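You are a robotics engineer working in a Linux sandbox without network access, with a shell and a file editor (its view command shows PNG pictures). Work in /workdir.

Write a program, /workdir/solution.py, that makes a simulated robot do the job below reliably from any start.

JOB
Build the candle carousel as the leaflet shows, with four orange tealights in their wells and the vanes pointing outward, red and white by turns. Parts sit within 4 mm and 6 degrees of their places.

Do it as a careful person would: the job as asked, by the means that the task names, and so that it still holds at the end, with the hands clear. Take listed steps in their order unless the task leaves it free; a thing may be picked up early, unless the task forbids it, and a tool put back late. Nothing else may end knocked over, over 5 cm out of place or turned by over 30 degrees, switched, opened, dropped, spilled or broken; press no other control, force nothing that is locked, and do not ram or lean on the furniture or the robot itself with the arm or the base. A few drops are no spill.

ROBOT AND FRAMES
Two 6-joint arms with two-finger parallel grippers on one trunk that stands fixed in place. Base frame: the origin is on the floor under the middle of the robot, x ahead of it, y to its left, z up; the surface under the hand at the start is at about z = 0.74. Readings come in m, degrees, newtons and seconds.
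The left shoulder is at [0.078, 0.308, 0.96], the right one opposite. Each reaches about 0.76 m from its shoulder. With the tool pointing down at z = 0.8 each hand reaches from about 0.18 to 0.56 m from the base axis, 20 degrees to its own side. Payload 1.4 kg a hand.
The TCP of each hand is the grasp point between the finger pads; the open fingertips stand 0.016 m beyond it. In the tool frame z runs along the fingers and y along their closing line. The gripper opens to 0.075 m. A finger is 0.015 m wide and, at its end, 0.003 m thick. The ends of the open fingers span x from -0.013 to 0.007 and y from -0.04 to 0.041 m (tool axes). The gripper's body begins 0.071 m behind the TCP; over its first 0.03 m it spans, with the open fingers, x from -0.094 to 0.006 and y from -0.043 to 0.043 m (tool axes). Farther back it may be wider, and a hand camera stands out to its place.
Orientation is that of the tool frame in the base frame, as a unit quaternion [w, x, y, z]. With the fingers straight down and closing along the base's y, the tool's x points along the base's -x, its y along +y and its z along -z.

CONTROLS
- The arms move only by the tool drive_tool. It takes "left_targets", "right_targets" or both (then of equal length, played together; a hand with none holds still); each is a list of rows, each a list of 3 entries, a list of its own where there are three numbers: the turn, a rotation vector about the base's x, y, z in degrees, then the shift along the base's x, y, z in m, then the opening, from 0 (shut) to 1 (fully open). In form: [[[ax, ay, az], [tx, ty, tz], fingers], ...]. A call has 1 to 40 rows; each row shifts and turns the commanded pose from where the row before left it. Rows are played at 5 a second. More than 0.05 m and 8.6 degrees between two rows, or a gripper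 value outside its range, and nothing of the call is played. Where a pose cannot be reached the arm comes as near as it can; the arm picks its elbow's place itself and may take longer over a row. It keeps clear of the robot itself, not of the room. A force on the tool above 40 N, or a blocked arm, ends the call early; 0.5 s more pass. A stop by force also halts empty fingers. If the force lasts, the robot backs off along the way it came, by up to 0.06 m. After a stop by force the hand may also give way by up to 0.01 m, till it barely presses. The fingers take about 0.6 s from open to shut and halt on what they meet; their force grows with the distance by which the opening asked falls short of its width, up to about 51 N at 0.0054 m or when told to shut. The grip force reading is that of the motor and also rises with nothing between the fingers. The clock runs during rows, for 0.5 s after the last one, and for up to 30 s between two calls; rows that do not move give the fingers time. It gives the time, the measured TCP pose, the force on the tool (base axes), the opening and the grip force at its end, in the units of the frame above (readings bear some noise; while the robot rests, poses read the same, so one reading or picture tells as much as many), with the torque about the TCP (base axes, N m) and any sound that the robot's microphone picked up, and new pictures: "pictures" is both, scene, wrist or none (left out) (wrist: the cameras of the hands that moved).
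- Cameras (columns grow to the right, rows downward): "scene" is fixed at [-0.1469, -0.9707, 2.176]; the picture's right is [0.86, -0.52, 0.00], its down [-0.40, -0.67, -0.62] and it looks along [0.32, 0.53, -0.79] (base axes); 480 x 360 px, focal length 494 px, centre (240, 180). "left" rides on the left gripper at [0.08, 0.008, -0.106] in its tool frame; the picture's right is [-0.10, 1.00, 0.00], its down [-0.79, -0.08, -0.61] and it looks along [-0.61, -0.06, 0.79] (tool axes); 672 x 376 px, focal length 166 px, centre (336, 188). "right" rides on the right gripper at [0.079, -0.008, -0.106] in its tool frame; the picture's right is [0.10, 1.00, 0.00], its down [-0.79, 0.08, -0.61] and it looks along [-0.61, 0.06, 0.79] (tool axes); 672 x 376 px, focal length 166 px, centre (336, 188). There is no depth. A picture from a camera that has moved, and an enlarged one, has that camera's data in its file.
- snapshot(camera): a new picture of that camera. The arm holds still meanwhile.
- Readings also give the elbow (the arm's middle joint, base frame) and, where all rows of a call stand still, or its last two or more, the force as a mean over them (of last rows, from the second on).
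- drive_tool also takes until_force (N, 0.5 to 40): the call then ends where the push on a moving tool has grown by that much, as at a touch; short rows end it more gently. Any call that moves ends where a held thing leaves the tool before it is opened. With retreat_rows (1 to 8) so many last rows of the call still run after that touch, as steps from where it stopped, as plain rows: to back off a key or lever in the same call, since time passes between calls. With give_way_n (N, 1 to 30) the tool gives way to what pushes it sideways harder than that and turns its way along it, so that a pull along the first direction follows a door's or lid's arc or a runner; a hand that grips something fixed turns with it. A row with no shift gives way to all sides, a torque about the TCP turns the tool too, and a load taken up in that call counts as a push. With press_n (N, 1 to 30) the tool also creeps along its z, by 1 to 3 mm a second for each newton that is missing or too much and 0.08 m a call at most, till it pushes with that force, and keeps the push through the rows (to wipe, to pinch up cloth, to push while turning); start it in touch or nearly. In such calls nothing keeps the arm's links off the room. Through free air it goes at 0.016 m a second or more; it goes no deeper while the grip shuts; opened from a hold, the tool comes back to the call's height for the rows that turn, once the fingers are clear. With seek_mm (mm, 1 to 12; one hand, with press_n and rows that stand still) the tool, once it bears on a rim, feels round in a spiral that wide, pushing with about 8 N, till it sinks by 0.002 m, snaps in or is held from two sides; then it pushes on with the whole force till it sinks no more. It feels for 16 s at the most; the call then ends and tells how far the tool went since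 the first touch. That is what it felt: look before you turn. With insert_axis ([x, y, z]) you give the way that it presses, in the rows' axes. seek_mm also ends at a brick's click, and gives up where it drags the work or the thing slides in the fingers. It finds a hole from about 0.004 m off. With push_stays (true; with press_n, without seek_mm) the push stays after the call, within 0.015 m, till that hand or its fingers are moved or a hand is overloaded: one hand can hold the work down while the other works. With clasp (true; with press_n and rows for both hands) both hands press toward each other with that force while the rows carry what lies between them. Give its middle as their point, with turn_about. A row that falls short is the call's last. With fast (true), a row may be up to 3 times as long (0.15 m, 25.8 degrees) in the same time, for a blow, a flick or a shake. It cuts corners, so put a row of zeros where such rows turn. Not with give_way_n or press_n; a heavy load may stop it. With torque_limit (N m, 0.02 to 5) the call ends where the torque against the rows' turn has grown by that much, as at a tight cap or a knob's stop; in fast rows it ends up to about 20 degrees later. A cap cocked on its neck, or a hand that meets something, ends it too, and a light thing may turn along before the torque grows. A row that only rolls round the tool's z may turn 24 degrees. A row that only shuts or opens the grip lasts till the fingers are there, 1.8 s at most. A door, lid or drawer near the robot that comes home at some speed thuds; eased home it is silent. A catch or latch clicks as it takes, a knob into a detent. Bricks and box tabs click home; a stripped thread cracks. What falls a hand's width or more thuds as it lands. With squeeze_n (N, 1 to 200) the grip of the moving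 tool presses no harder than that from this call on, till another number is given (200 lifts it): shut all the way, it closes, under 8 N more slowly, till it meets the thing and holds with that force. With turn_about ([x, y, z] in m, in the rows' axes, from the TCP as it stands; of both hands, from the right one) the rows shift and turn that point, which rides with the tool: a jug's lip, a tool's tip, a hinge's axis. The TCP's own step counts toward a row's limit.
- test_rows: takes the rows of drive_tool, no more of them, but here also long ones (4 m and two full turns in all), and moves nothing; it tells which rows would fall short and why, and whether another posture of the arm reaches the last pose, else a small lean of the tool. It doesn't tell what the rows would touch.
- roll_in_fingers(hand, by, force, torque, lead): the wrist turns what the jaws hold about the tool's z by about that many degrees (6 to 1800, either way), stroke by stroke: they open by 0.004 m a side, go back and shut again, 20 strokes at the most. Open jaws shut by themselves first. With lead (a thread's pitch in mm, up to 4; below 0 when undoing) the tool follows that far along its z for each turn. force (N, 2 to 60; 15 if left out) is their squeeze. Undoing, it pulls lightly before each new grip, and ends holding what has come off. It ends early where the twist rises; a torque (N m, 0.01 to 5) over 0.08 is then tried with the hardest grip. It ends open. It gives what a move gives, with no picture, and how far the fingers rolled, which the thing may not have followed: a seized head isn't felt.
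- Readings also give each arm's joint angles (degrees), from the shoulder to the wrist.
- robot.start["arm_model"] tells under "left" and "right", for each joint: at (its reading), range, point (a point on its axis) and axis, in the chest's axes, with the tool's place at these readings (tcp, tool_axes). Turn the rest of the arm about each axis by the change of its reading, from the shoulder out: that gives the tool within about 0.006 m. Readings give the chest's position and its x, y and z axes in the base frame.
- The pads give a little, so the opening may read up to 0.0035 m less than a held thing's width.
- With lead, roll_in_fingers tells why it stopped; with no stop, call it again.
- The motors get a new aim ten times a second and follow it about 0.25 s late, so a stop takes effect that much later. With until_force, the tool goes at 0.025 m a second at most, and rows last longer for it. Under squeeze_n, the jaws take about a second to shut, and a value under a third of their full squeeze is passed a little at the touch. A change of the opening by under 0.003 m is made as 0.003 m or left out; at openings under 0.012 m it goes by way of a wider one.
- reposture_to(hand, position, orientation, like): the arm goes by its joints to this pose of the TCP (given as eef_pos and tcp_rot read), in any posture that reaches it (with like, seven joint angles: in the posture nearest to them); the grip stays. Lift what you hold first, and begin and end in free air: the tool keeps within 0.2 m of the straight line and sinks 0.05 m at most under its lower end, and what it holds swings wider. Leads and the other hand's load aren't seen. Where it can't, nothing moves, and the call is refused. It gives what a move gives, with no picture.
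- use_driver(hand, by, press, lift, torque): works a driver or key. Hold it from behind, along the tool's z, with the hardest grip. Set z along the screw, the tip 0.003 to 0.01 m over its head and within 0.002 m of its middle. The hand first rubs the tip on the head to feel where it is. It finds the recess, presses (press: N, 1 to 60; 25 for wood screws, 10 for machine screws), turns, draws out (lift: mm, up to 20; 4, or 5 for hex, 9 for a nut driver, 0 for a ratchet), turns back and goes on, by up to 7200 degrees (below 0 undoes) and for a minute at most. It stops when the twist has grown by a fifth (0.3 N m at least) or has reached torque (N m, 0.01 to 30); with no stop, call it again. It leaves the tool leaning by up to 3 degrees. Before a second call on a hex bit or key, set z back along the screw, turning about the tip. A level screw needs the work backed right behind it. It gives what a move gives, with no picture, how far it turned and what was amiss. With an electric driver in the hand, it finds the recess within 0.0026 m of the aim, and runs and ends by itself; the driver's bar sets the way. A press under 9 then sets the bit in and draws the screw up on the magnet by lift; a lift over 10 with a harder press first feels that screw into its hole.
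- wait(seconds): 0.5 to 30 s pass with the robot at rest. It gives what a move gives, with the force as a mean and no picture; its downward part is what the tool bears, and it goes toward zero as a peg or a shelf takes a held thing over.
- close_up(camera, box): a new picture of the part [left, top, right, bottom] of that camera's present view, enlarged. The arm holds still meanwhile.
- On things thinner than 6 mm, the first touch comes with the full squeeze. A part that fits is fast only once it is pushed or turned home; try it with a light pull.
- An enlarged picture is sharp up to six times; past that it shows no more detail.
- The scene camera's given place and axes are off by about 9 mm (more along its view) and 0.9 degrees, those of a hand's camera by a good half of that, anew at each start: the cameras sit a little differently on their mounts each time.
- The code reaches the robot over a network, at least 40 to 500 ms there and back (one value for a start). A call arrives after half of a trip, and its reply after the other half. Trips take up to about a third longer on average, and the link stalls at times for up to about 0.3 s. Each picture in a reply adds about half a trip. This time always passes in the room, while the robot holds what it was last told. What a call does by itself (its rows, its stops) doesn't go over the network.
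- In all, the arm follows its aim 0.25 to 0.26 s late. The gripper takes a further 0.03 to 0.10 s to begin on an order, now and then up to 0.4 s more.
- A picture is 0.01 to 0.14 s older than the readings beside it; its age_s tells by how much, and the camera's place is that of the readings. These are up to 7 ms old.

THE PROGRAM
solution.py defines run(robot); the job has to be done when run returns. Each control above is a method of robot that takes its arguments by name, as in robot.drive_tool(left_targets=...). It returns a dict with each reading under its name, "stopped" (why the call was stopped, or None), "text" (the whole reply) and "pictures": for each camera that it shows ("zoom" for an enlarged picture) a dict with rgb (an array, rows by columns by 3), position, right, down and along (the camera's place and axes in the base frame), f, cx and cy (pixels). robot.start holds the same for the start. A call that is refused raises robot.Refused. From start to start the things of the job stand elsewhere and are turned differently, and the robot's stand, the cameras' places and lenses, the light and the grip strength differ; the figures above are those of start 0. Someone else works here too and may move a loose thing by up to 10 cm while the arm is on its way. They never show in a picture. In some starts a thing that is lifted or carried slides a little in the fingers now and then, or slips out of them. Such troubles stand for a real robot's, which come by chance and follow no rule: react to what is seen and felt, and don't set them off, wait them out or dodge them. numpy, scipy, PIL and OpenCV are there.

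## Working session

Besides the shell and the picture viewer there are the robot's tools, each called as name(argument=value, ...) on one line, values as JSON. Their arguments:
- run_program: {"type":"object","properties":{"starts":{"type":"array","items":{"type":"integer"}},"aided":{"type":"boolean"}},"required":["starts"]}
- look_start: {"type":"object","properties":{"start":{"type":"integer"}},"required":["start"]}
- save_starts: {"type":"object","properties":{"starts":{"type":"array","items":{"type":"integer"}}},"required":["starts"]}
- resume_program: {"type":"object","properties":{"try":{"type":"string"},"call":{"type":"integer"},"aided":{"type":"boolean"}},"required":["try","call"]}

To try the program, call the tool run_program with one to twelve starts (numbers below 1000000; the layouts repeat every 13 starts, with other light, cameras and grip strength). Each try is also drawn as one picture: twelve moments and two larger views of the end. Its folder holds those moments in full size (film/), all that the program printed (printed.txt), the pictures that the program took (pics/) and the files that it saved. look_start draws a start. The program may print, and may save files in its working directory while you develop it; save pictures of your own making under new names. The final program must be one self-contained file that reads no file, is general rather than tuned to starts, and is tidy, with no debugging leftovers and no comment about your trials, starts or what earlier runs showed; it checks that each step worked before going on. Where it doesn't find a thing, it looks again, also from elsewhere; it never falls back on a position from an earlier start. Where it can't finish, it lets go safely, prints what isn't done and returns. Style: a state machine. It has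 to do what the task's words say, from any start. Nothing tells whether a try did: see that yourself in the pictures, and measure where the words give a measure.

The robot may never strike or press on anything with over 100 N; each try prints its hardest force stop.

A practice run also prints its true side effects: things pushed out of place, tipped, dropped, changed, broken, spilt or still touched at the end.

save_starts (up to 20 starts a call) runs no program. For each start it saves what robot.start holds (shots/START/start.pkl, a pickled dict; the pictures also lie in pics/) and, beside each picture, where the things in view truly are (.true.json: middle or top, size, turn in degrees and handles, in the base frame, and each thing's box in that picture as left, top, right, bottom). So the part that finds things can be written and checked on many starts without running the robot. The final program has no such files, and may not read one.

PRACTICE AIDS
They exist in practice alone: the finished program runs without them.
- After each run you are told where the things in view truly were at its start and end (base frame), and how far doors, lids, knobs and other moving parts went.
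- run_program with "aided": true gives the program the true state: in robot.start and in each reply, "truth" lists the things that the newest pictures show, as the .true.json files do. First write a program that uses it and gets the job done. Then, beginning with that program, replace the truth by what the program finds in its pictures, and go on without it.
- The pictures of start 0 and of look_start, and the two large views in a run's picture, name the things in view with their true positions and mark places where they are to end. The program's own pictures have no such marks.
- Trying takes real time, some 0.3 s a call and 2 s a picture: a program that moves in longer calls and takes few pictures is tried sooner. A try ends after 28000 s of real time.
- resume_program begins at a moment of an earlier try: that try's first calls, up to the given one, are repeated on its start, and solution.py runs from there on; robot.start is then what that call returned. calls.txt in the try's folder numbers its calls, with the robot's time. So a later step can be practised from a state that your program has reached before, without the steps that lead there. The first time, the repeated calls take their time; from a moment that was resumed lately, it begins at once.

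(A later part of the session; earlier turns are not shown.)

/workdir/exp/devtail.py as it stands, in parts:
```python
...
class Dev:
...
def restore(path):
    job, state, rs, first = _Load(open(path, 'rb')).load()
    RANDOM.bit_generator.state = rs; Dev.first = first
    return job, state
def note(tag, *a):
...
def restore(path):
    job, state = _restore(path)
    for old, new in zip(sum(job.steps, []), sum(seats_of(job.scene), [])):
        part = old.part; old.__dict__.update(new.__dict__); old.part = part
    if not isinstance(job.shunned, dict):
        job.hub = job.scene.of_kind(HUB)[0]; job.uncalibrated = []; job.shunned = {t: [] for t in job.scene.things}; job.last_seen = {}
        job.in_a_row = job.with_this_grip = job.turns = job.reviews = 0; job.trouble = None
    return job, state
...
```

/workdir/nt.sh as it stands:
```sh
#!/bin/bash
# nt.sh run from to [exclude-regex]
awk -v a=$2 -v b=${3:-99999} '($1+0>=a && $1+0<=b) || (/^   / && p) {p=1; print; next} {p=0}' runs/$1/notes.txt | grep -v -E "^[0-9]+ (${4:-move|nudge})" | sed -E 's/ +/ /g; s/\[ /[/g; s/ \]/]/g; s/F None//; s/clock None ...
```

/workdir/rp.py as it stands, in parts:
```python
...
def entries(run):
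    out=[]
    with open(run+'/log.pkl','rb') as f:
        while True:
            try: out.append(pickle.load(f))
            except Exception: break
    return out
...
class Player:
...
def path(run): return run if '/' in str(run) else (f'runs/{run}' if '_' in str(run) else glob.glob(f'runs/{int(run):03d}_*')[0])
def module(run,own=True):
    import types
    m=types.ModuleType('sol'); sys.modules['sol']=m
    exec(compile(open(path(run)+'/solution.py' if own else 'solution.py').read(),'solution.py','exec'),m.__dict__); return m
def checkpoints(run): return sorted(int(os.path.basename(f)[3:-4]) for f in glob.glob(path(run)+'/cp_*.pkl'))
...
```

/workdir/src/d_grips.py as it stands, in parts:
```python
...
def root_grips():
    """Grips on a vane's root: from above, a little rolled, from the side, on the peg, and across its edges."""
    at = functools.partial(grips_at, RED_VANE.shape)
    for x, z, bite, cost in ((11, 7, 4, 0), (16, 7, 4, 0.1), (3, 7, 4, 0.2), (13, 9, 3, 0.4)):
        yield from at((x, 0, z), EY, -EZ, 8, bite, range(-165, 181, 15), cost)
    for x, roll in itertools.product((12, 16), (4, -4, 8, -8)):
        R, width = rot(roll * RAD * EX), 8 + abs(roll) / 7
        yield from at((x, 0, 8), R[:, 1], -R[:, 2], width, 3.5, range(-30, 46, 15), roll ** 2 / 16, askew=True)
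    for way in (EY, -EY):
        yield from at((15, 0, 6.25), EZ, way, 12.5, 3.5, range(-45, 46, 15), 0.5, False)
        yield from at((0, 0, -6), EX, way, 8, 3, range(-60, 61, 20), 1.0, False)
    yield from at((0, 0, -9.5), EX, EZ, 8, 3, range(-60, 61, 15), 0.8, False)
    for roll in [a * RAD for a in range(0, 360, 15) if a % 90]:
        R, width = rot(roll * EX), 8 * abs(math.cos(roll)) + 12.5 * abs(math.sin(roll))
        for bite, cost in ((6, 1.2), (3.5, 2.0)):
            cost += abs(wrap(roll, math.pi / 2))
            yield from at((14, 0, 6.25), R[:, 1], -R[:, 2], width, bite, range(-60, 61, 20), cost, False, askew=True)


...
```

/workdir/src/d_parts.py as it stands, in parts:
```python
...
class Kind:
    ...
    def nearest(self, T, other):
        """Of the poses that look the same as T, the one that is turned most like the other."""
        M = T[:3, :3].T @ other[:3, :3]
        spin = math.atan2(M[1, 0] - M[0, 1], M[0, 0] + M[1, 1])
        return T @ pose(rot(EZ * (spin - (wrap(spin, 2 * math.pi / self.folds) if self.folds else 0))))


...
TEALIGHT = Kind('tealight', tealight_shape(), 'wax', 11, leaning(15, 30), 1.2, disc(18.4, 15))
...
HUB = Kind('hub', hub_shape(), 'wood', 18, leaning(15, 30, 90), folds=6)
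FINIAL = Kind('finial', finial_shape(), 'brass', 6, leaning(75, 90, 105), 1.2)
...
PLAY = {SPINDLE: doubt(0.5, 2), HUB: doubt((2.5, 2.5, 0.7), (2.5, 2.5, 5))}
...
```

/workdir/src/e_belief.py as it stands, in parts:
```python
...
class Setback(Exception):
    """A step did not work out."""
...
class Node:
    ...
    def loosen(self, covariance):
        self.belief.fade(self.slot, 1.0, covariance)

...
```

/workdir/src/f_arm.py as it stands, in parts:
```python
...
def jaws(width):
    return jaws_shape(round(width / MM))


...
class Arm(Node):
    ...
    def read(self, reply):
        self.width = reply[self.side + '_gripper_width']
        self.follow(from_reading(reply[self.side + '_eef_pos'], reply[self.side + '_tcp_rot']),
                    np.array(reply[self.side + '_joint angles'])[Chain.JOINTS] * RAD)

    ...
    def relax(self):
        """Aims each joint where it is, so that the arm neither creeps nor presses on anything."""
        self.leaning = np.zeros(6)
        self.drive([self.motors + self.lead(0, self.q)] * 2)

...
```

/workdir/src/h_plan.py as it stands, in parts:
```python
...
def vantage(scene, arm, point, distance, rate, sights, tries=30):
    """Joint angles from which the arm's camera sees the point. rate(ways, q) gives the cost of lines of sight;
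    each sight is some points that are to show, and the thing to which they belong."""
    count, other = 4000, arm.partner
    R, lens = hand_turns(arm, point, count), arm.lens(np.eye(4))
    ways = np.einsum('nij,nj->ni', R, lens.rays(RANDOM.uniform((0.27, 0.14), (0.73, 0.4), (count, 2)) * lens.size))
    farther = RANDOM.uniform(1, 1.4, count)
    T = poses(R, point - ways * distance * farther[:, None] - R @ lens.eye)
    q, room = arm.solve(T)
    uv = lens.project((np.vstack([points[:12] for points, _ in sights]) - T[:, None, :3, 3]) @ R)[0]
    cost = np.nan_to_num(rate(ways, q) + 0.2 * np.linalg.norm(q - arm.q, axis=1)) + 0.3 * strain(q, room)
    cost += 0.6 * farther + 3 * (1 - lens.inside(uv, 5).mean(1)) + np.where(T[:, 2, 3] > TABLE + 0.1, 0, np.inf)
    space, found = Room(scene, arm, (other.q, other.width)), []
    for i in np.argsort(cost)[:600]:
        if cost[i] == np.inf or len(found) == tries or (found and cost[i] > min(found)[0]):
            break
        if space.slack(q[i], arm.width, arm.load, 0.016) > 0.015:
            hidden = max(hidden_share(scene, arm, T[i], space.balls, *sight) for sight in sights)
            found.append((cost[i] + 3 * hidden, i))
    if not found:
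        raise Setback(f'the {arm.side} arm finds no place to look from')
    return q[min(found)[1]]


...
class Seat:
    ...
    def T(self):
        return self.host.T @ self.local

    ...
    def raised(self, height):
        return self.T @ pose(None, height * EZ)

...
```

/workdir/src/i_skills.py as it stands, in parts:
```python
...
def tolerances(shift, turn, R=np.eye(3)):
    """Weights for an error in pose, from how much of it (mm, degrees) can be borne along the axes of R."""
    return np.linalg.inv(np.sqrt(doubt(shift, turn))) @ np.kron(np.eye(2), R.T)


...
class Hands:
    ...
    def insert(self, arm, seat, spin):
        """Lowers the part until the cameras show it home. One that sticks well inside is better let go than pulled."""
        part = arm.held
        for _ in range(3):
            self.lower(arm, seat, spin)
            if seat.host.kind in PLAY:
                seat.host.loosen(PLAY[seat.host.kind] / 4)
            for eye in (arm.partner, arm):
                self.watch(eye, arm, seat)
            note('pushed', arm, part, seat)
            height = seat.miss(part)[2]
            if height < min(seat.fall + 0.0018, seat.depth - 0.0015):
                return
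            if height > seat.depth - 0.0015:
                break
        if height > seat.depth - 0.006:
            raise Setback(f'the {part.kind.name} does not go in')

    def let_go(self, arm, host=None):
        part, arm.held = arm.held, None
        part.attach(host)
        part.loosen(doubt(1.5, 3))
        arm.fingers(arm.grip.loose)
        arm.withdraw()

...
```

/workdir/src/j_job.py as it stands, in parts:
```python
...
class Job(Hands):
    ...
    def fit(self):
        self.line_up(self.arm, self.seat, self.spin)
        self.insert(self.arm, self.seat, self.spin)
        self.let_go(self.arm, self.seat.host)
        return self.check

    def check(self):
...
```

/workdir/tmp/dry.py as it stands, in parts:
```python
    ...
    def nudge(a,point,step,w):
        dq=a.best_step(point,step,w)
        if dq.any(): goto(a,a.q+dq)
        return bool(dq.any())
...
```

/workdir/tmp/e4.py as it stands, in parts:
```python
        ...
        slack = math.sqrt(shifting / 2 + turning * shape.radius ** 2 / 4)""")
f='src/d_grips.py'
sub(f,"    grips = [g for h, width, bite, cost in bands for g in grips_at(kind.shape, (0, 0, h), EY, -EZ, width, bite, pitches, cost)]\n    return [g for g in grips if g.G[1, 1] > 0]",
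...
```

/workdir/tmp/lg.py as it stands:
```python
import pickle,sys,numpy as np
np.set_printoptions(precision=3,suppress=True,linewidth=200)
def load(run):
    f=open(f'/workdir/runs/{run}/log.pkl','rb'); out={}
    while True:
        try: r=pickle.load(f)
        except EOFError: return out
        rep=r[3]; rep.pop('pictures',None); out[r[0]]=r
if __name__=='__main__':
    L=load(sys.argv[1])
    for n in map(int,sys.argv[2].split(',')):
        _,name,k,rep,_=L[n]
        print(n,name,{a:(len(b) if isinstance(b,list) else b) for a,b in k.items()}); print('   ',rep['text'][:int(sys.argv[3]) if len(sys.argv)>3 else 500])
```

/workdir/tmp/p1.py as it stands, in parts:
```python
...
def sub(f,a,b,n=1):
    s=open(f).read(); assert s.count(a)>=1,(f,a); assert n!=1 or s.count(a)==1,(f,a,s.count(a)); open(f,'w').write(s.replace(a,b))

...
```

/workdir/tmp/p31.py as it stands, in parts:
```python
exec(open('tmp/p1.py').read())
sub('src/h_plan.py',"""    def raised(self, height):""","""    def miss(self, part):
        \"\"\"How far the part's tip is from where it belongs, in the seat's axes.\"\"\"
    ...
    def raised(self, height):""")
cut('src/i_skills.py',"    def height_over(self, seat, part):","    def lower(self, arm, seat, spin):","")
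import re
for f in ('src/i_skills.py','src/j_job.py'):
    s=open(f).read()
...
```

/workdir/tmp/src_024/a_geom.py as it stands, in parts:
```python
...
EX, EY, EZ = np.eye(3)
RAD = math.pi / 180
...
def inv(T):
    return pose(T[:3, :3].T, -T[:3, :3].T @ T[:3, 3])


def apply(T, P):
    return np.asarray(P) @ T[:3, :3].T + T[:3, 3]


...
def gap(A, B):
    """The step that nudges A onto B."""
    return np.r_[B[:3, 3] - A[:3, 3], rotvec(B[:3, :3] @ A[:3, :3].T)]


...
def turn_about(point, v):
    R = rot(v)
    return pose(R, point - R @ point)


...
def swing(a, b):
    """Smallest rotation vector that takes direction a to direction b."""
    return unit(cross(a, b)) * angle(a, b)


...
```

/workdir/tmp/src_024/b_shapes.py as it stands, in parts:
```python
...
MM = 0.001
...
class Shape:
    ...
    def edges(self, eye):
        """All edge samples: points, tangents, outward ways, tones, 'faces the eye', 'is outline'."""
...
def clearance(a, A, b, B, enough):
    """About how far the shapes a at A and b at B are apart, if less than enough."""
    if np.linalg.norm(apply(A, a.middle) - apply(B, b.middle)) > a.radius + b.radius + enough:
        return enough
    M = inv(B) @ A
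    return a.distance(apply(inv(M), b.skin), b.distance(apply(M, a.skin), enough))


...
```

```bash
cd /workdir && W=170 ./nt.sh 032_start1412 468 494 "steer|surprise|nudge" | head -50; ./py tmp/lg.py 032_start1412 488 900
```

```text
469 measure right hub ok sup 0.99 shown 1.26 r 0.19 [1.92 0.6 -0.91 1.26 0.6 -0.77]
469 measure right red vane NO sup 0.72 shown 0.85 r 0.18 [-0.04 -0.27 -0.41 0.1 0.08 -0.13]
469 track red vane 1.06 0.94 [-1.56 -1.84 0.71 0.11 -0.16 -0.65]
470 measure left hub ok sup 1.00 shown 1.52 r 0.12 [0.04 -1.48 0.16 -0. 0.1 -0.25]
470 measure left red vane ok sup 0.95 shown 0.15 r 0.18 [-0.11 0.04 0.1 0.11 0.02 0.06]
470 pushed left tip [0.22 -0.4 -12.89] tilt [-1.07 -0.54 -0.] sd [0.17 0.19 0.15 0.22 0.23 0.26] q [21.75 17.86 106.31 18.07 66.69 -26.18]  true[487. 52. 912.] d[-3.29 4.
472 move left [-2.2 -5.57 1. 5.39 -1.34 -1.9] [-0.04 -0.15 -0.08 0.01 0.24 0.04]
472 state CHECK red vane clock 769.8 real 952 cpu 39
473 measure left hub NO sup 0.68 shown 1.61 r 0.15 [1.47 -1.96 -0.93 0.03 -0. 0.]
473 track hub 1.12 1.0 [2.18 -3.01 -0.96 1.5 1.14 -0.46]
473 measure left red vane NO sup 0.56 shown 0.98 r 0.21 [-0.49 0.61 -0.54 2.38 3.04 -2.48]
473 track red vane 0.98 0.91 [-0.75 1.22 -0.7 4.67 3.29 0.05]
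474 measure right hub NO sup 0.40 shown 1.46 r 0.19 [0.23 -0.07 -0.41 -0.12 0.07 -0.]
474 track hub 1.12 1.0 [2.52 -0.36 -1.27 1.42 0.79 0.01]
474 measure right red vane ok sup 0.76 shown 0.96 r 0.18 [-0.1 -0.64 1.05 -0.84 -0.41 0.5]
474 seated red vane [0.64 3.56] [0.31 -0.16 0.29 2.73 2.26 0.31] true[488. 50. 907.] d[-1.9 6.35 -1.73] yaw -57.0 tilt 6
474 state CHOOSE red vane  real 955 cpu 40
474 plan white vane 0 1.57 0
474 state LOCATE white vane  real 955 cpu 40
475 move left [-34.61 -20.74 -5.57 55.14 24.92 27.23] [0.04 -0.04 -0.18 0.17 -0.36 0.02]
476 move right [-17.85 -3.03 19.39 -5. 5.8 -11.37] [-0.04 0. -0.28 0.24 -0.09 -0.05]
477 inspect white vane 0 0.91
477 measure right white vane ok sup 0.99 shown 1.10 r 0.19 [-0.09 -0.01 0.09 0.18 0.11 0.16]
478 move right [14.9 15.34 -29.16 11.52 18.91 17.34] [-0.14 0.27 -0.81 0.68 0.03 -0.01]
479 measure right white vane ok sup 0.93 shown 1.18 r 0.18 [0.79 -1.12 -0.42 0.63 0.9 0.43]
479 inspect white vane 0.87 0.88
479 settle -3.0
479 things 
 white vane [452.54 -118.13 766.17] z[-0.01 -0.04 1.] yaw -87 true[457. -122. 765.] d[-4.46 3.87 1.17] yaw -87.0 tilt 2
480 measure right red vane ok sup 0.98 shown 1.08 r 0.26 [0.47 2. -5.37 3.01 -0.41 0.6]
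481 measure right vane board ok sup 0.94 shown 4.20 r 0.23 [-0.62 -1.18 1.12 -0.04 0.09 -0.1]
481 state PLAN white vane  real 971 cpu 43
481 plan white vane 0 1.58 0
481 state PICK white vane  real 971 cpu 43
483 move right [-10.22 0.64 13.41 -1.11 -52.09 -136.41] [0.04 -0.03 -0.19 -0.65 0.07 0.11]
484 measure right white vane ok sup 1.00 shown 0.95 r 0.14 [-1.3 -2.12 -1.03 -0.07 0.81 0.07]
485 move right [1.19 2.73 0.27 -2.46 0.02 1.29] [-0.12 -0.12 0.44 -0.6 -0.05 0.18]
486 measure right white vane ok sup 0.99 shown 0.95 r 0.12 [0.18 -0.51 0.07 0.16 0.19 -0.02]
487 move right [1.28 1.9 -0.4 -1.73 0.1 0.92] [0.05 -0.1 0.22 -0.57 0.16 0.35]
487 grasp right white vane err(tool) [0.11 0.54 -0.41 -0.34 -0.05 -0.09] q [21.3 42.38 94.94 31.75 59.26 -68.87] G [17.43 0. 17.14] [-0.5 0. -0.87]
488 setback the right arm was stopped: stopped in row 1 (right hand): the force on the tool passed its limit at 40 N (the readings are from after the stop); the commanded
488 state RECOVER white vane clock 804.4 real 986 cpu 43
491 move right [-2.44 -4. -0.71 6.21 -0.44 -2.83] [0.14 0.27 0.17 -0.28 -0.51 -0.46]
492 move right [22.79 -10.96 -23.05 -5.37 10.53 -2.24] [0.01 0.31 -0.48 0.36 0.03 0.02]
493 rotor 0 0.59 1
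493 measure right hub ok sup 1.00 shown 1.98 r 0.23 [-2.3 1.39 -2.51 -0.45 0.68 1.8]
493 state CHOOSE white vane  real 1000 cpu 43
493 state LOCATE white vane  real 1000 cpu 43
494 move right [-23.13 5. 24. 9.07 9.57 -4.32] [0.15 -0.22 0.63 -0.31 0.02 -0.16]
488 drive_tool {'right_targets': 7, 'squeeze_n': 8}
    clock: 804.4
left_eef_pos: [0.2803, 0.3561, 1.0313]
left_tcp_rot: [0.102, -0.114, 0.988, 0.009]
left_wrist_force: [0.3, -0.1, 0.1]
left_mean force: [0.66, 0.26, 0.09]
left_wrist_torque: [0.01, 0.01, 0.01]
left_gripper_width: 0.0173
left_gripper_force: 0.0
left_joint angles: [-14.5, -9.7, 0.0, 100.7, 77.2, 89.4, -1.2]
left_elbow: [0.036, 0.2939, 1.22]
right_eef_pos: [0.4567, -0.0967, 0.7842]
right_tcp_rot: [-0.202, 0.701, -0.656, -0.195]
right_wrist_force: [0.3, -0.1, 1.1]
right_mean force: [-3.28, -0.65, 0.44]
right_wrist_torque: [0.01, 0.03, 0.0]
right_gripper_width: 0.0077
right_gripper_force: 10.1
right_joint angles: [20.8, 41.7, 0.0, 95.0, 31.0, 59.5, -69.7]
right_elbow: [0.243, -0.2299, 1.1571]
right joints allow a turn about the tool's z of: [190.0, -40.0]
chest position: [0.0001, -0.0, 0.96]
chest axes: [[1.0, 0.0, 0.0], [0.0, 1.0, 0.0], [0.0, 0.0, 1.0]]
stops so far: 1, the harde
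```

```bash
cd /workdir && ./py rp.py 032_start1411 730,731,734,735 raw; grep -n "grasp\|width\|carry\|plan" runs/032_start1411/notes.txt | tail -8 | cut -c1-200; ./py tmp/lg.py 032_start1411 729,732,733 2000 | grep -E "drive|right_(eef|wrist_force|gripper)"
```

```text
1192:603 grasp right red vane err(tool) [ 0.06 -0.58  0.09  0.13 -0.36  0.12] q [  1.    37.01 119.42  26.19  39.55 -52.38] G [22.68 -0.74 18.55] [-0.5   0.06 -0.86]
1193:604 width 7.0 8.6
1197:606 carry 6.82 fit
1290:653 plan red vane 0 2.77 -90
1303:658 plan red vane 0 4.37 -60
1327:680 grasp right red vane err(tool) [-0.32  0.13  0.39 -0.17  0.55 -0.06] q [ 12.98  48.41  96.54  -5.71  79.24 -70.53] G [-5.84  0.   15.13] [ 0.71  0.   -0.71]
1328:681 width 7.4 8.0
1332:683 carry 1.83 fit
729 drive_tool {'right_targets': 2}
right_eef_pos: [0.5463, 0.0341, 0.938]
right_wrist_force: [1.1, 1.3, -0.1]
right_gripper_width: 0.0074
right_gripper_force: 24.9
732 drive_tool {'right_targets': 3, 'squeeze_n': 10}
right_eef_pos: [0.5466, 0.0341, 0.9383]
right_wrist_force: [1.7, 1.9, 1.4]
right_gripper_width: 0.0163
right_gripper_force: 0.0
733 drive_tool {'right_targets': 12}
right_eef_pos: [0.535, 0.0105, 0.9566]
right_wrist_force: [-0.8, -0.4, -1.8]
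right_gripper_width: 0.0166
right_gripper_force: 0.0
```

View /workdir/tmp/m.png

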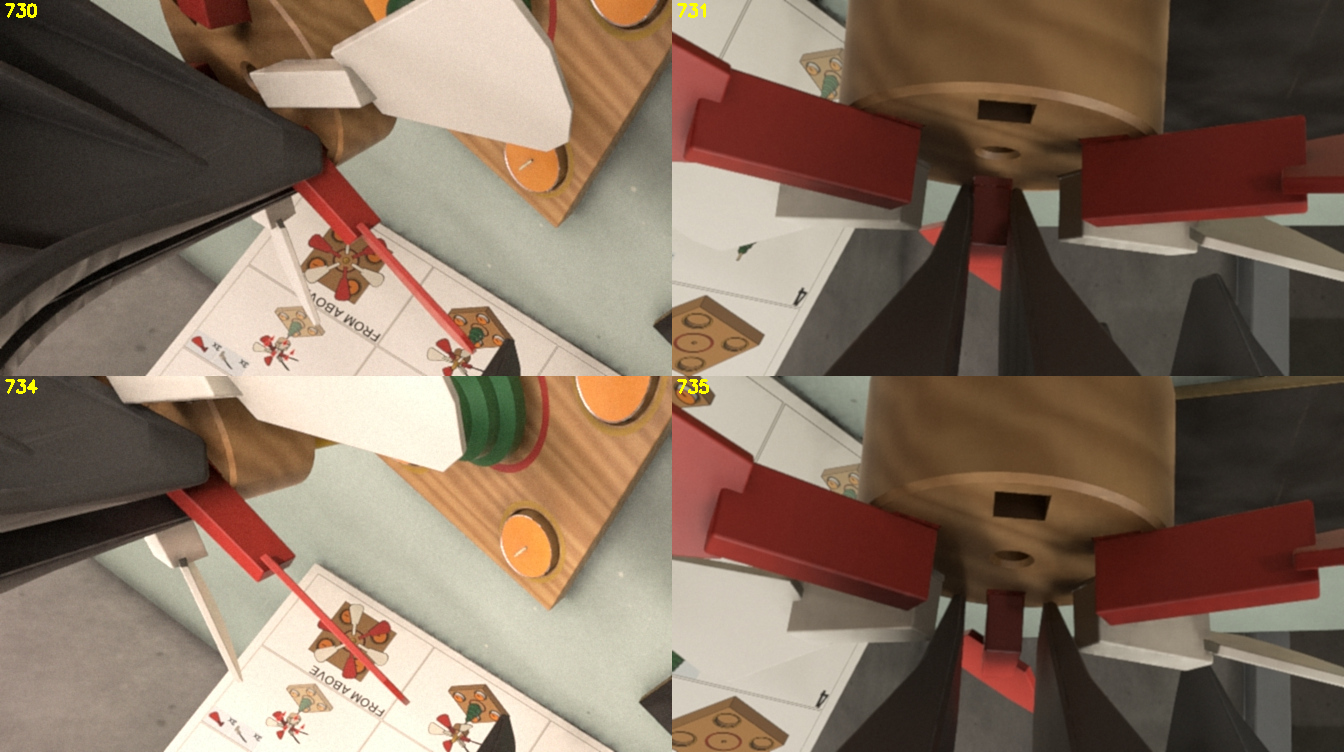

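```bash
cd /workdir && ./py build.py dev >/dev/null; sed -n 1,60p src/f_arm.py; cat > tmp/w1.py <<'E'
import sys; sys.path.insert(0,'/workdir')
from rp import *
import re
m=None
for run in sys.argv[1:]:
    notes=open(f'runs/{run}/notes.txt').read().split('\n')
    E={e[0]:e for e in entries(path(run))}
    m=m or module(run,False); m.Dev.out=sys.stdout; m.Dev.hook=lambda *a:None
    out=[]
    fits=[int(l.split()[0]) for l in notes if re.match(r'\d+ state FIT \w+ vane',l)]
    checks=[int(l.split()[0]) for l in notes if re.match(r'\d+ state CHECK \w+ vane',l)]
    m.Dev.robot=Player(list(E.values()),0,0)
    for c in checks:
        f=max([x for x in fits if x<c],default=None)
        if f is None or f not in checkpoints(run): continue
        job,state=m.restore(f'{path(run)}/cp_{f}.pkl'); m.Dev.robot.start=m.Dev.first
        arm,part,seat=job.arm,job.part,job.seat
        if not arm.held: continue
        G=m.inv(part.local); T=seat.T@G
        w=E[c-1][3][arm.side+'_gripper_width']
        nb=[t for t in job.scene.things if t.seat and t.kind in m.VANES]
        def cl(w): return min([m.clearance(m.jaws(w),T,t.shape,t.T,0.01) for t in nb]+[0.01])*1e3
        hubc=m.clearance(m.jaws(arm.grip.loose),T,job.hub.shape,job.hub.T,0.01)*1e3
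        if cl(arm.grip.loose)<5: out.append(f"{c}: x{arm.grip.G[0,3]*1e3+11*arm.grip.G[0,2]:.0f} lean{np.degrees(np.arcsin(G[0,2])):.0f} nb {cl(arm.grip.loose):.1f}/{cl(arm.grip.width+0.006):.1f} hub {hubc:.1f} dw {(w-arm.grip.loose)*1e3:.1f}")
    print(run,' | '.join(out))
E
timeout 570 ./py tmp/w1.py $(cd runs; ls -d 032_* 029_*)
```

```text
# ---------------------------------------------------------------- arms

OPEN, SHUT, FINGERTIP = 0.075, 0.003, 0.016
STANDOFF, HOVER = 0.035, 0.022
JOINT_SETS = [list(s) for n in range(7) for s in itertools.combinations(range(6), n)]


@functools.lru_cache(maxsize=None)
def jaws_shape(opening):
    """Both fingers in the tool frame; the opening is in mm."""
    s = Shape()
    stations = [(16, -5, 0, 2.65), (1.7, -17.6, 0, 5.2), (-10.9, -29.1, 0.75, 7.4), (-26, -42.6, 1.6, 13.7),
                (-36, -53, 2.2, 17.9), (-50, -90, 3.1, 23.7)]
    for side in (1, -1):
        rings = [[(x, side * (opening / 2 + y), z) for x, y in ((6, inner), (back, inner), (back, outer), (6, outer))]
                 for z, back, inner, outer in stations]
        for a, b in zip(rings, rings[1:]):
            s.prism(a, b, 'dark', lambda p, q: p[2] == q[2] == 16 or (p[2] != q[2] and (q[2] > -40 or p[0] > 0)))
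        s.box((-94, side * opening / 2, -70), (6, side * (opening / 2 + 28), -50), None)
    return s.done()


def jaws(width):
    return jaws_shape(round(width / MM))


def palm_shape():
    """The rail, the camera's rod and the camera."""
    s = Shape(3)
    s.box((-94, -45, -101), (6, 45, -70), None)
    s.box((-20, -13, -114), (45, 13, -98), None)
    s.box((45, -23, -124), (99, 23, -89), None)
    return s.done()


PALM = palm_shape()


class Arm(Node):
    """One arm. As a frame it is the tool, where it truly is; q are the true joint angles."""

    # The filter's flaws per joint: offset, sag under the load, play, and what is left over.
    FLAWS = np.array([[1.0, 1.0, 1.2, 2.5, 2.5, 2.5], [0, 0.08, 0.1, 0.5, 0.7, 0],
                      [0.04, 0.05, 0.05, 0.04, 0.04, 0.05], [0.13, 0.17, 0.25, 0.35, 0.25, 0.3]]) * RAD
    USUAL = np.array([[0] * 6, [0, 0.05, 0, 0.3, 0.4, 0], [-0.14, -0.05, -0.03, -0.04, -0.06, 0], [0] * 6]) * RAD
    # How far the aim has to lead a joint before it moves up or down against its friction: unloaded, and per N m.
    FRICTION = np.array([[0.57, 0.39, 0.36, 1.03, 1.25, 0.84], [-0.51, -0.35, -0.82, -1.13, -1.19, -0.86]]) * RAD
    BINDING = np.array([[0, 0.12, 0.12, 0.37, 0, 0], [0, -0.2, -0.11, -0.2, 0, 0]]) * RAD
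    SCATTER = np.array([0.08, 0.09, 0.15, 0.13, 0.08, 0.1]) * RAD
    SPAN = np.array([[-110, -70, 27, -90, 14, -120], [110, 120, 160, 90, 166, 120]]) * RAD
    RADII = np.array([0.045] * 4 + [0.04] * 5 + [0.042, 0.04, 0.04, 0.034, 0.034])

    def __init__(self, robot, side, belief):
        self.robot, self.side, self.sign, self.belief = robot, side, 1 if side == 'left' else -1, belief
        start = robot.start
        self.chain = Chain(start['arm_model'][side], pose(np.array(start['chest axes']).T, start['chest position']))
        self.shoulder = self.chain.points[0]
        lever = carry(-self.shoulder)
029_start1301 
029_start1302 
029_start1303 630: x10 lean45 nb 2.8/2.9 hub 2.5 dw 0.0
029_start1304 
029_start1305 
029_start1306 667: x3 lean-1 nb 1.5/2.8 hub 3.8 dw 0.3
029_start1307 
029_start1309 744: x11 lean0 nb 4.0/4.2 hub 3.9 dw 0.1
029_start1310 592: x11 lean44 nb 4.8/4.9 hub 4.1 dw -0.2
029_start1311 523: x10 lean44 nb 2.3/2.5 hub 1.8 dw 0.2 | 619: x10 lean44 nb 3.7/4.1 hub 2.7 dw 0.0
029_start1312 
032_start1402 533: x10 lean45 nb 2.6/2.8 hub 2.2 dw 0.1 | 623: x10 lean44 nb 3.1/3.8 hub 3.1 dw 0.4
032_start1403 620: x10 lean45 nb 3.1/3.0 hub 2.2 dw 0.3
032_start1404 488: x15 lean45 nb 4.8/4.9 hub 5.4 dw 0.1
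032_start1405 
032_start1406 
032_start1407 634: x10 lean45 nb 1.2/1.2 hub 2.0 dw 0.2
032_start1408 
032_start1409 
032_start1410 
032_start1411 733: x2 lean46 nb -0.6/0.9 hub -0.2 dw -0.7 | 754: x2 lean46 nb -0.6/0.9 hub -0.2 dw 0.4 | 771: x2 lean46 nb -0.6/0.9 hub -0.2 dw 0.4 | 788: x2 lean46 nb -0.6/0.9 hub -0.2 dw 0.4 | 805: x2 lean46 nb -0.6/0.9 hub -0.2 dw 0.4
032_start1412 665: x10 lean45 nb 2.8/2.8 hub 1.5 dw 0.4
032_start1414 
```

```bash
cd /workdir && cat > tmp/p32.py <<'E'
exec(open('tmp/p1.py').read())
sub('src/d_grips.py',"""    for x, z, bite, cost in ((11, 7, 4, 0), (16, 7, 4, 0.1), (3, 7, 4, 0.2), (13, 9, 3, 0.4)):
        yield from at((x, 0, z), EY, -EZ, 8, bite, range(-165, 181, 15), cost)
""","""    for x, z, bite, cost in ((11, 7, 4, 0), (16, 7, 4, 0.1), (3, 7, 4, 0.2), (13, 9, 3, 0.4)):
        yield from at((x, 0, z), EY, -EZ, 8, bite, range(-165, 181, 15), cost, x > 8)
""")
sub('src/d_grips.py','''"""Grips on a vane's root: from above, a little rolled, from the side, on the peg, and across its edges."""''',
'''"""Grips on a vane's root: from above, a little rolled, from the side, on the peg, and across its edges.
    Near its inner end the opening fingers would wedge between the neighbours on the hub."""''')
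E
./py tmp/p32.py; for a in "1407 130 153" "1408 150 173" "1409 112 133" "1411 180 199"; do set -- $a; echo == $1; W=150 ./nt.sh 032_start$1 $2 $3 "steer|surprise|nudge|move|measure" | tail -7; done
```

```text
== 1407
148 enter left tip [1.59 -0.64 4.59] tilt [-0.67 -0.75 0.] sd [0.16 0.14 0.12 0.15 0.18 1.28] q [17.05 53.69 73.54 22.6 87.18 -3.67]  true[593. 129. 7
150 pushed left tip [-1. 0.5 -2.84] tilt [-0.53 0.01 0.] sd [0.29 0.19 0.34 0.16 0.19 1.28] q [17. 54.43 73.66 22.51 87.14 -3.57] F [-4.0, 1.2, 4.0] t
153 pushed left tip [-0.12 -0.12 -1.26] tilt [-0.53 -0.23 0.] sd [0.16 0.13 0.12 0.14 0.17 1.28] q [17.05 54.32 73.55 22.51 87.18 -3.66]  true[592. 13
153 setback the tealight does not go in
153 state RECOVER tealight  real 327 cpu 12
== 1408
160 track tealight 1.02 1.0 [-1.23 -0.74 1.36 -1.13 -0.55 1.23]
167 enter left tip [2.33 -0.71 5.48] tilt [-0.09 -0.93 0.] sd [0.18 0.14 0.15 0.17 0.21 1.28] q [15.19 45.92 85.19 30.06 90.11 0.33]  true[520. 176. 7
170 pushed left tip [-1.12 -0.06 -2.72] tilt [0.15 -0.01 -0.] sd [0.33 0.2 0.35 0.17 0.22 1.28] q [15.22 46.86 85.35 29.9 90.1 0.32] F [-6.0, 2.1, 4.0
172 track tealight 1.03 1.0 [-0.31 0.11 0.73 -0.51 -0.16 -0.05]
173 pushed left tip [0.11 -0.37 -1.17] tilt [0.06 -0.21 0.] sd [0.18 0.14 0.15 0.15 0.19 1.28] q [15.24 46.76 85.22 29.92 90.09 0.27]  true[518. 176. 
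173 setback the tealight does not go in
173 state RECOVER tealight  real 338 cpu 17
== 1409
112 carry 0.0 fit
112 state FIT tealight  real 224 cpu 11
128 enter left tip [1.55 -0.87 4.8] tilt [-0.42 -0.93 -0.] sd [0.18 0.16 0.15 0.2 0.2 1.28] q [25.68 48.23 83.43 18.2 89.09 -0.05]  true[534. 56. 778.
130 pushed left tip [-1.36 0.33 -2.74] tilt [-0.06 -0.17 -0.] sd [0.28 0.22 0.35 0.2 0.21 1.28] q [25.71 49.02 83.56 18.12 89.08 -0.04] F [-4.1, 2.4, 
133 pushed left tip [-0.34 -0.22 -1.07] tilt [-0.12 -0.42 -0.] sd [0.18 0.16 0.14 0.18 0.19 1.28] q [25.74 48.91 83.43 18.16 89.11 -0.]  true[532. 56.
133 setback the tealight does not go in
133 state RECOVER tealight  real 265 cpu 12
== 1411
193 enter left tip [1.37 -0.49 4.37] tilt [-0.6 0.07 0.] sd [0.22 0.17 0.17 0.17 0.19 1.28] q [30.69 49.53 78.01 33.64 89.22 0.96]  true[489. 55. 778.
196 pushed left tip [-0.76 0.74 -2.88] tilt [-0.28 0.78 -0.] sd [0.29 0.22 0.32 0.17 0.19 1.28] q [30.68 50.42 78.01 33.53 89.2 1.16] F [-6.2, 4.4, 4.
199 pushed left tip [-0.4 0.42 -1.43] tilt [-0.32 0.75 -0.] sd [0.2 0.16 0.17 0.16 0.17 1.28] q [30.68 50.27 77.93 33.64 89.21 1.17]  true[488. 56. 77
199 setback the tealight does not go in
199 state RECOVER tealight  real 420 cpu 18
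```

```bash
cd /workdir && for a in "1405 755 780" "1409 975 1000" "1410 765 789" "1412 900 925"; do set -- $a; echo == $1; W=190 ./nt.sh 032_start$1 $2 $3 "steer|surprise|nudge|move|measure" | tail -6; done; echo; W=150 ./nt.sh 032_start1408 540 560 "steer|surprise|nudge"; W=150 ./nt.sh 032_start1407 778 786 "steer|surprise|nudge"
```

```text
== 1405
777 pushed right tip [3.46 1.6 -3.06] tilt [-0.03 -0.8 0.04] sd [0.4 0.35 0.48 0.19 0.21 0.29] q [20.77 34.24 71.76 60.9 65.89 -56.77] F [-6.3, -3.5, 6.0] true[465. -120. 925.] d[1.66 -12.77
779 track hub 0.57 0.52 [4.13 1.63 -1.27 3.16 0.54 -0.15]
780 track hub 0.97 0.95 [-0.35 3.61 1.1 0.5 0.09 -0.96]
780 pushed right tip [1.69 -1.02 0.2] tilt [-4.78 -1.73 0.13] sd [0.23 0.23 0.21 0.27 0.27 0.38] q [20.73 34.03 71.65 60.89 66. -56.74]  true[465. -120. 926.] d[2.52 -13.05 -1.25] yaw -97.0 
780 setback the white vane does not go in
780 state RECOVER white vane  real 1493 cpu 81
== 1409
992 enter right tip [1.14 0.64 4.36] tilt [0.05 1.23 0.05] sd [0.23 0.22 0.18 0.17 0.17 0.45] q [41.75 41.53 58.27 59.27 106.77 42.14]  true[426. 12. 933.] d[2.99 8.6 -1.78] yaw 176.0 tilt 4
997 pushed right tip [1.31 1.99 -4.49] tilt [-0.11 1.97 0.09] sd [0.39 0.39 0.52 0.19 0.19 0.46] q [41.79 42.94 57.63 59.47 106.71 42.98] F [-8.8, -7.4, 3.5] true[427. 14. 926.] d[2.42 8.49 
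999 track hub 1.04 0.96 [4.17 0.16 -2.3 -1.32 -2.59 1.93]
1000 pushed right tip [0.19 0.83 -1.17] tilt [1.25 4.4 0.12] sd [0.31 0.87 0.22 0.28 0.3 2.29] q [41.77 42.82 57.6 59.26 106.69 43.]  true[427. 15. 926.] d[3.34 8.27 -1.85] yaw 175.0 tilt 4
1000 setback the white vane does not go in
1000 state RECOVER white vane  real 1933 cpu 115
== 1410
786 pushed right tip [2. 3.27 -4.03] tilt [0.16 0.26 -0.01] sd [0.34 0.36 0.43 0.17 0.16 0.38] q [47.15 34.83 67.74 71.61 99.7 55.4] F [-6.6, -7.9, 4.8] true[315. 25. 926.] d[2.58 -6.21 -3.9
788 track hub 0.81 0.77 [2.44 2.3 -0.8 -1.26 -4.81 -1.84]
789 track hub 1.0 0.96 [2.87 0.08 -2.01 1.76 1.51 -4.47]
789 pushed right tip [1.1 0.8 0.9] tilt [1.34 4.33 -0.04] sd [0.26 0.51 0.3 0.28 0.25 0.43] q [47.16 34.68 67.43 71.65 99.86 55.36]  true[315. 25. 926.] d[3.81 -5.57 -1.6] yaw 173.0 tilt 3
789 setback the white vane does not go in
789 state RECOVER white vane  real 1584 cpu 94
== 1412
922 pushed right tip [1.29 2.11 -4.73] tilt [0.08 0.65 -0.01] sd [0.29 0.31 0.46 0.15 0.15 0.22] q [48.82 32.78 79.2 29.06 99.88 16.06] F [-6.2, -7.0, 3.8] true[411. 75. 926.] d[-5.65 3.25 -
924 track hub 0.9 0.84 [4.14 1.03 -2.16 1.68 -2.53 0.24]
925 track hub 1.08 1.0 [1.6 2.2 -0.57 0.41 -1.03 -1.38]
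925 pushed right tip [0.26 -0.3 -0.58] tilt [-1.51 3.17 0.12] sd [0.21 0.2 0.17 0.23 0.23 0.42] q [48.78 32.57 79.09 29.04 99.97 16.14]  true[411. 75. 926.] d[-4.8 3.53 -0.59] yaw -150.0 til
925 setback the white vane does not go in
925 state RECOVER white vane  real 1928 cpu 114

540 move left [0.18 3.24 -1.61 -1.18 -0.31 0.21] [0.08 -0.25 0.44 -0.32 0.08 0.19]
541 measure left white vane ok sup 0.96 shown 0.67 r 0.17 [0.13 -0.06 -0.32 -0.19 0.24 0.01]
542 move left [-0.07 2.43 -1.56 -0.64 -0.26 -0.12] [0.01 -0.3 0.23 -0.6 0.03 -0.13]
545 grasp left white vane err(tool) [0.03 0.85 -0.58 -0.07 -0. -0.26] q [44.08 65.64 49.1 51.53 85.56 -46.19] G [8.28 -1.66 19.83] [0.26 0.13 -0.96]
546 width 8.4 9.1
547 move left [-0.09 -1.67 -4.75 6.46 -0.01 -0.06] [-0.05 1.3 0.24 -0.09 -0.06 0.12]
548 measure left vane board NO sup 0.37 shown 5.11 r 0.23 [0.18 -0.04 -0.13 -0.07 0.11 0.28]
549 move right [44.84 11.61 20.25 -30.96 -14.41 -38.06] [-0.16 0.1 -0.15 0.23 -0.05 -0.14]
550 measure right vane board NO sup 0.54 shown 4.27 r 0.32 [1.28 3.67 1.39 0.43 -0.3 0.32]
551 move left [0.01 0.31 4.52 -6.32 0.06 -0.05] [0. 0.4 -0.98 2.81 0. 0.31]
553 move left [-0.31 -4.81 1.58 3.3 -0.06 -0.28] [0.15 -0.22 0.01 0.04 0.07 -0.09]
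553 setback the white vane sticks in its rack
553 state RECOVER white vane clock 893.2 real 1130 cpu 65
555 setback no free way for the right arm
555 state RECOVER white vane clock 895.3 real 1136 cpu 68
558 move right [-44.64 -11.64 -19.87 30.54 14.04 38.31] [-0.06 0.25 -0.07 -0.29 0.03 -0.1]
559 move left [-45.15 -21.04 28.11 -4.48 -3.65 38.45] [0.03 -0.01 0.37 -0.42 -0.01 0.05]
560 measure left base ok sup 0.97 shown 5.98 r 0.28 [-0.68 -0.62 -0.04 0.05 -0.05 -0.26]
778 grasp right red vane err(tool) [0.43 -0.19 0.03 -0.26 0.11 -0.04] q [20.94 65.93 50.39 44.14 62.3 -67.38] G [22.68 -1.47 18.47] [-0.5 0.12 -0.86]
779 width 8.5 9.1
780 move right [-0.01 -2.19 -3.78 5.98 -0.01 -0.01] [-0.04 1.25 -0.02 0.86 0.05 0.02]
781 measure right vane board NO sup 0.52 shown 3.84 r 0.14 [2.37 0.7 0.47 0.21 -0.53 0.04]
782 move left [52.41 48.3 -28.99 -19.52 5.11 80.04] [-0.01 -0.11 0.3 -0.03 0.17 -0.05]
783 measure left vane board NO sup 0.62 shown 6.00 r 0.29 [-2.35 -2.9 3. -0.35 0.1 0.02]
784 move right [0.02 0.83 3.85 -6.77 -0.03 -0.04] [-0.02 0.09 -0.73 3.56 -0.1 0.01]
786 move right [-1.8 -4.87 2.65 3.16 -0.54 -1.94] [-0.03 0.06 0.06 -0.15 0.04 -0.05]
786 setback the red vane sticks in its rack
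786 state RECOVER red vane clock 1550.4 real 1802 cpu 82
```

```bash
cd /workdir && cat > tmp/p33.py <<'E'
exec(open('tmp/p1.py').read())
sub('src/h_plan.py',"""    if not found:
        raise Setback(f'the {arm.side} arm finds no place to look from')
    return q[min(found)[1]]
""","""    if not found and distance > 0.3:
        raise Setback(f'the {arm.side} arm finds no place to look from')
    return q[min(found)[1]] if found else vantage(scene, arm, point, 1.2 * distance, rate, sights)
""")
sub('src/i_skills.py',"""            if height > seat.depth - 0.0015:
                break
""","""            if height > seat.depth - (0.0005 if part.kind is TEALIGHT else 0.0015):
                break
""")
E
./py tmp/p33.py; ls runs/032_start1407/film; ./py -c "
from PIL import Image
im=Image.open('runs/032_start1407/film.png'); print(im.size)" 2>/dev/null || cat py
```

```text
00_0s.png
01_56s.png
02_123s.png
03_216s.png
04_337s.png
05_520s.png
06_754s.png
07_932s.png
08_1151s.png
09_1502s.png
10_1855s.png
11_2239s.png
(1280, 1000)
```

View /workdir/runs/032_start1407/film.png

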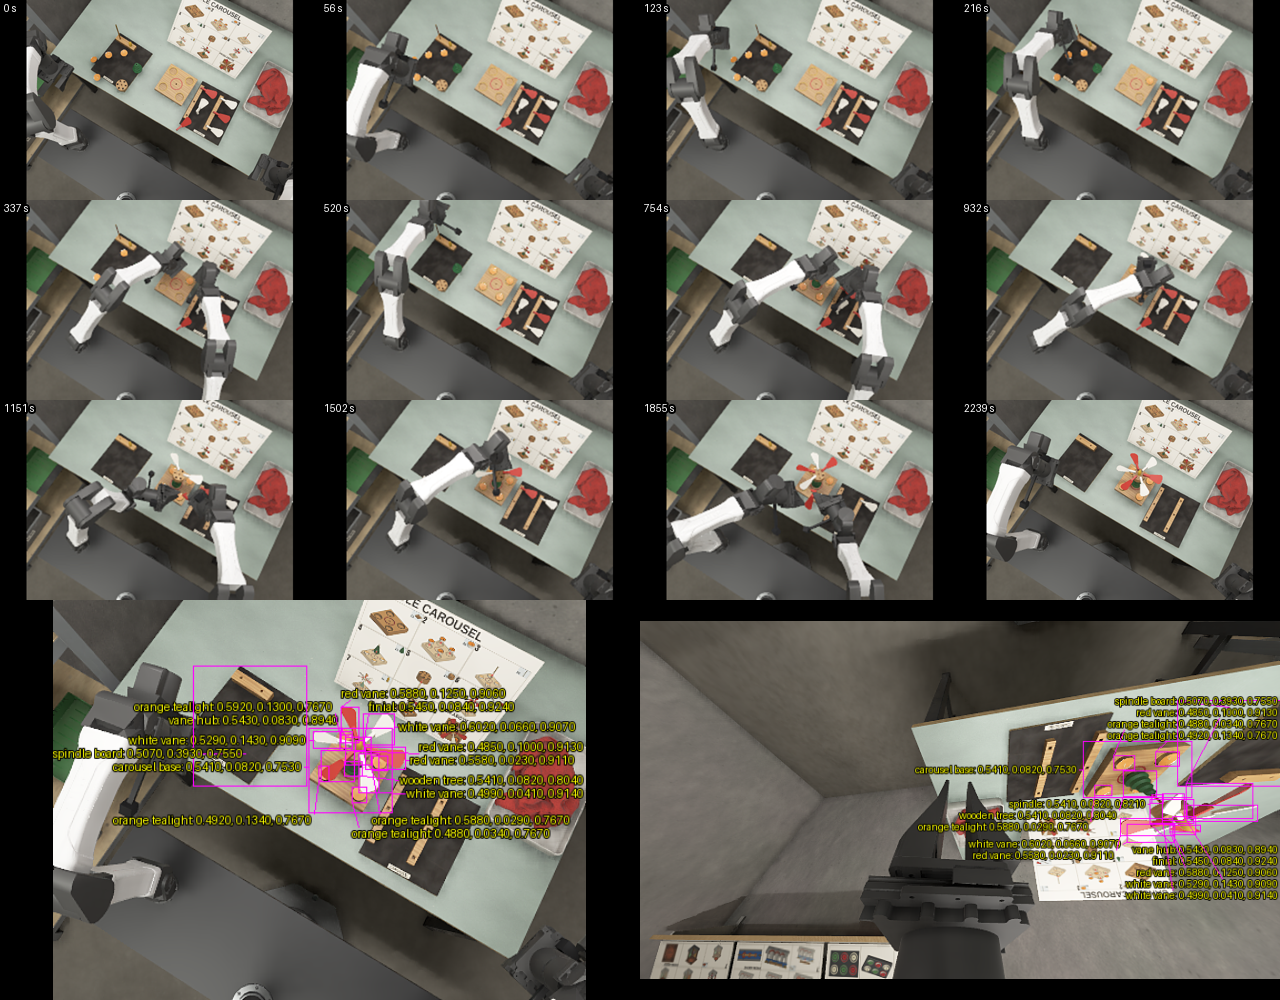

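```bash
cd /workdir && cat > tmp/t1.py <<'E'
import sys; sys.path.insert(0,'/workdir')
from rp import *
import re
first=True
for run in sys.argv[1:]:
    notes=open(f'runs/{run}/notes.txt').read().split('\n')
    E=entries(path(run))
    T={}
    for e in E:
        tr=e[3].get('truth') or []
        tr=tr.get('things',[]) if isinstance(tr,dict) else tr
        if tr: T[e[0]]={t['name']:t for t in tr}
    def at(n):
        ks=[k for k in T if k<=n and 'vane hub' in T[k]]
        d=T[ks[-1]]; h=d['vane hub']; b=[T[k]['carousel base'] for k in T if k<=n and 'carousel base' in T[k]][-1]
        o=(np.array(h['centre'])-b['centre'])[:2]*1e3
        return f"{h['tilt']}({o[0]:.0f},{o[1]:.0f})"
    marks=[int(l.split()[0]) for l in notes if re.match(r'\d+ seated (\w+ vane|hub)',l)]
    fit=[int(l.split()[0]) for l in notes if re.match(r'\d+ (enter|pushed)',l)]
    ch=[int(l.split()[0]) for l in notes if re.match(r'\d+ state CHECK finial',l)]
    if not ch: continue
    f0=[int(l.split()[0]) for l in notes if re.match(r'\d+ state FIT finial',l)][-1]
    if first: print(T[ch[0]+1].get('vane hub')); first=False
    print(run[4:],'v5',at(marks[-2]) if 0 else '', 'v6',at(f0),'| fit',' '.join(at(n) for n in fit if f0<n<=ch[-1]),'| free',at(ch[-1]+2),'end',at(10**6))
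E
timeout 570 ./py tmp/t1.py $(cd runs; ls -d 032_* 029_*)
```

```text
{'name': 'vane hub', 'centre': [0.468, -0.063, 0.894], 'size': [0.057, 0.058, 0.03], 'yaw': 43.0, 'tilt': 4, 'foot_top_z': [0.877, 0.911]}
start1301 v5  v6 3(4,-1) | fit 1(1,-1) 4(1,-1) 3(1,-1) | free 4(2,-1) end 4(2,-1)
start1302 v5  v6 1(-1,-2) | fit 1(0,-1) 3(1,-2) 3(2,-3) | free 1(-1,-2) end 1(-1,-2)
start1303 v5  v6 1(1,2) | fit 1(1,2) 2(1,2) 2(1,2) | free 1(1,2) end 1(1,2)
start1305 v5  v6 3(-1,1) | fit 3(-1,1) 3(0,1) 3(0,0) | free 4(-1,1) end 4(-1,1)
start1306 v5  v6 1(-1,1) | fit 1(-1,1) 2(1,-1) 2(1,-2) | free 1(-1,1) end 1(-1,1)
start1309 v5  v6 3(2,-1) | fit 3(2,-1) 4(3,-1) 4(3,-1) | free 4(2,-1) end 4(2,-1)
start1310 v5  v6 0(1,0) | fit 0(1,0) 1(3,-1) 1(3,-1) | free 0(0,1) end 0(0,1)
start1311 v5  v6 1(1,1) | fit 1(1,1) 2(3,1) 2(3,1) | free 1(1,1) end 1(1,1)
start1312 v5  v6 2(-1,0) | fit 2(-1,0) 1(0,-1) 1(0,-1) | free 1(-1,0) end 1(-1,0)
start1402 v5  v6 2(1,1) | fit 1(2,1) 2(1,1) 1(1,1) | free 1(2,1) end 1(2,1)
start1403 v5  v6 1(1,1) | fit 2(1,1) 2(2,0) 2(2,0) | free 1(0,1) end 1(0,1)
start1404 v5  v6 1(-2,1) | fit 1(-2,1) 2(-1,0) 2(-1,0) | free 2(-2,0) end 2(-2,0)
start1405 v5  v6 1(1,0) | fit 1(0,0) 1(2,-3) 1(2,-3) | free 1(1,0) end 1(1,0)
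start1406 v5  v6 2(-2,1) | fit 2(-2,1) 0(-1,1) 0(-1,0) | free 1(-2,1) end 1(-2,1)
start1407 v5  v6 4(3,3) | fit 4(1,1) 4(2,1) 4(2,1) | free 4(2,1) end 4(2,1)
start1408 v5  v6 2(1,0) | fit 2(1,0) 3(1,1) 2(1,1) | free 2(0,1) end 2(0,1)
start1409 v5  v6 3(2,0) | fit 3(2,0) 4(2,0) 4(2,0) | free 4(2,0) end 4(2,0)
start1410 v5  v6 0(0,0) | fit 0(0,0) 2(1,0) 2(1,0) | free 1(1,-1) end 1(1,-1)
start1412 v5  v6 1(2,0) | fit 1(2,0) 2(3,-1) 2(4,-1) | free 1(2,1) end 1(2,1)
start1414 v5  v6 3(0,-1) | fit 3(0,-1) 3(1,-1) 3(1,0) | free 3(1,0) end 3(1,0)
```

```bash
cd /workdir && grep -n "def turn_about" -A6 src/a_geom.py; grep -n "def swing" -A6 src/a_geom.py; grep -n "def angle" -A3 src/a_geom.py; cat > tmp/p34.py <<'E'
exec(open('tmp/p1.py').read())
sub('src/i_skills.py',"""    def let_go(self, arm, host=None):""","""    def level_rotor(self, arm, seat):
        \"\"\"The hub may rest tipped on the spindle's point. The finial, set upright and pressed on it, levels it.\"\"\"
        part, hub = arm.held, seat.host
        righting = turn_about(apply(hub.parent.T, 150 * MM * EZ), swing(hub.T[:3, 2], EZ))
        hub.local = inv(hub.parent.T) @ righting @ hub.T
        goal = FINIAL.nearest(seat.raised(-0.002), part.T)
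        for _ in range(4):
            note('level', gap(part.T, goal) / np.repeat([MM, RAD], 3))
            arm.nudge(part.T[:3, 3], gap(part.T, goal), tolerances(0.7, (0.6, 0.6, 30)))
        note('level', gap(part.T, goal) / np.repeat([MM, RAD], 3))
        arm.relax()
        hub.loosen(PLAY[HUB] / 4)

    def let_go(self, arm, host=None):""")
sub('src/j_job.py',"""        self.insert(self.arm, self.seat, self.spin)
""","""        self.insert(self.arm, self.seat, self.spin)
        if self.part.kind is FINIAL:
            self.level_rotor(self.arm, self.seat)
""")
E
./py tmp/p34.py; grep -n "state .* finial" runs/032_start1407/notes.txt runs/032_start1409/notes.txt runs/032_start1414/notes.txt| grep FIT | cut -c1-100
```

```text
98:def turn_about(point, v):
99-    R = rot(v)
100-    return pose(R, point - R @ point)
101-
102-
103-def angle(a, b):
104-    return math.atan2(np.linalg.norm(cross(a, b)), np.dot(a, b))
107:def swing(a, b):
108-    """Smallest rotation vector that takes direction a to direction b."""
109-    return unit(cross(a, b)) * angle(a, b)
110-
111-
112-def frame(z, x):
113-    """Rotation with the given z axis and an x axis as near to x as it can be."""
103:def angle(a, b):
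104-    return math.atan2(np.linalg.norm(cross(a, b)), np.dot(a, b))
105-
106-
runs/032_start1407/notes.txt:1784:1051 state FIT finial clock None real 2348 cpu 116
runs/032_start1409/notes.txt:2062:1138 state FIT finial clock None real 2224 cpu 140
runs/032_start1414/notes.txt:1546:882 state FIT finial clock None real 1941 cpu 126
```

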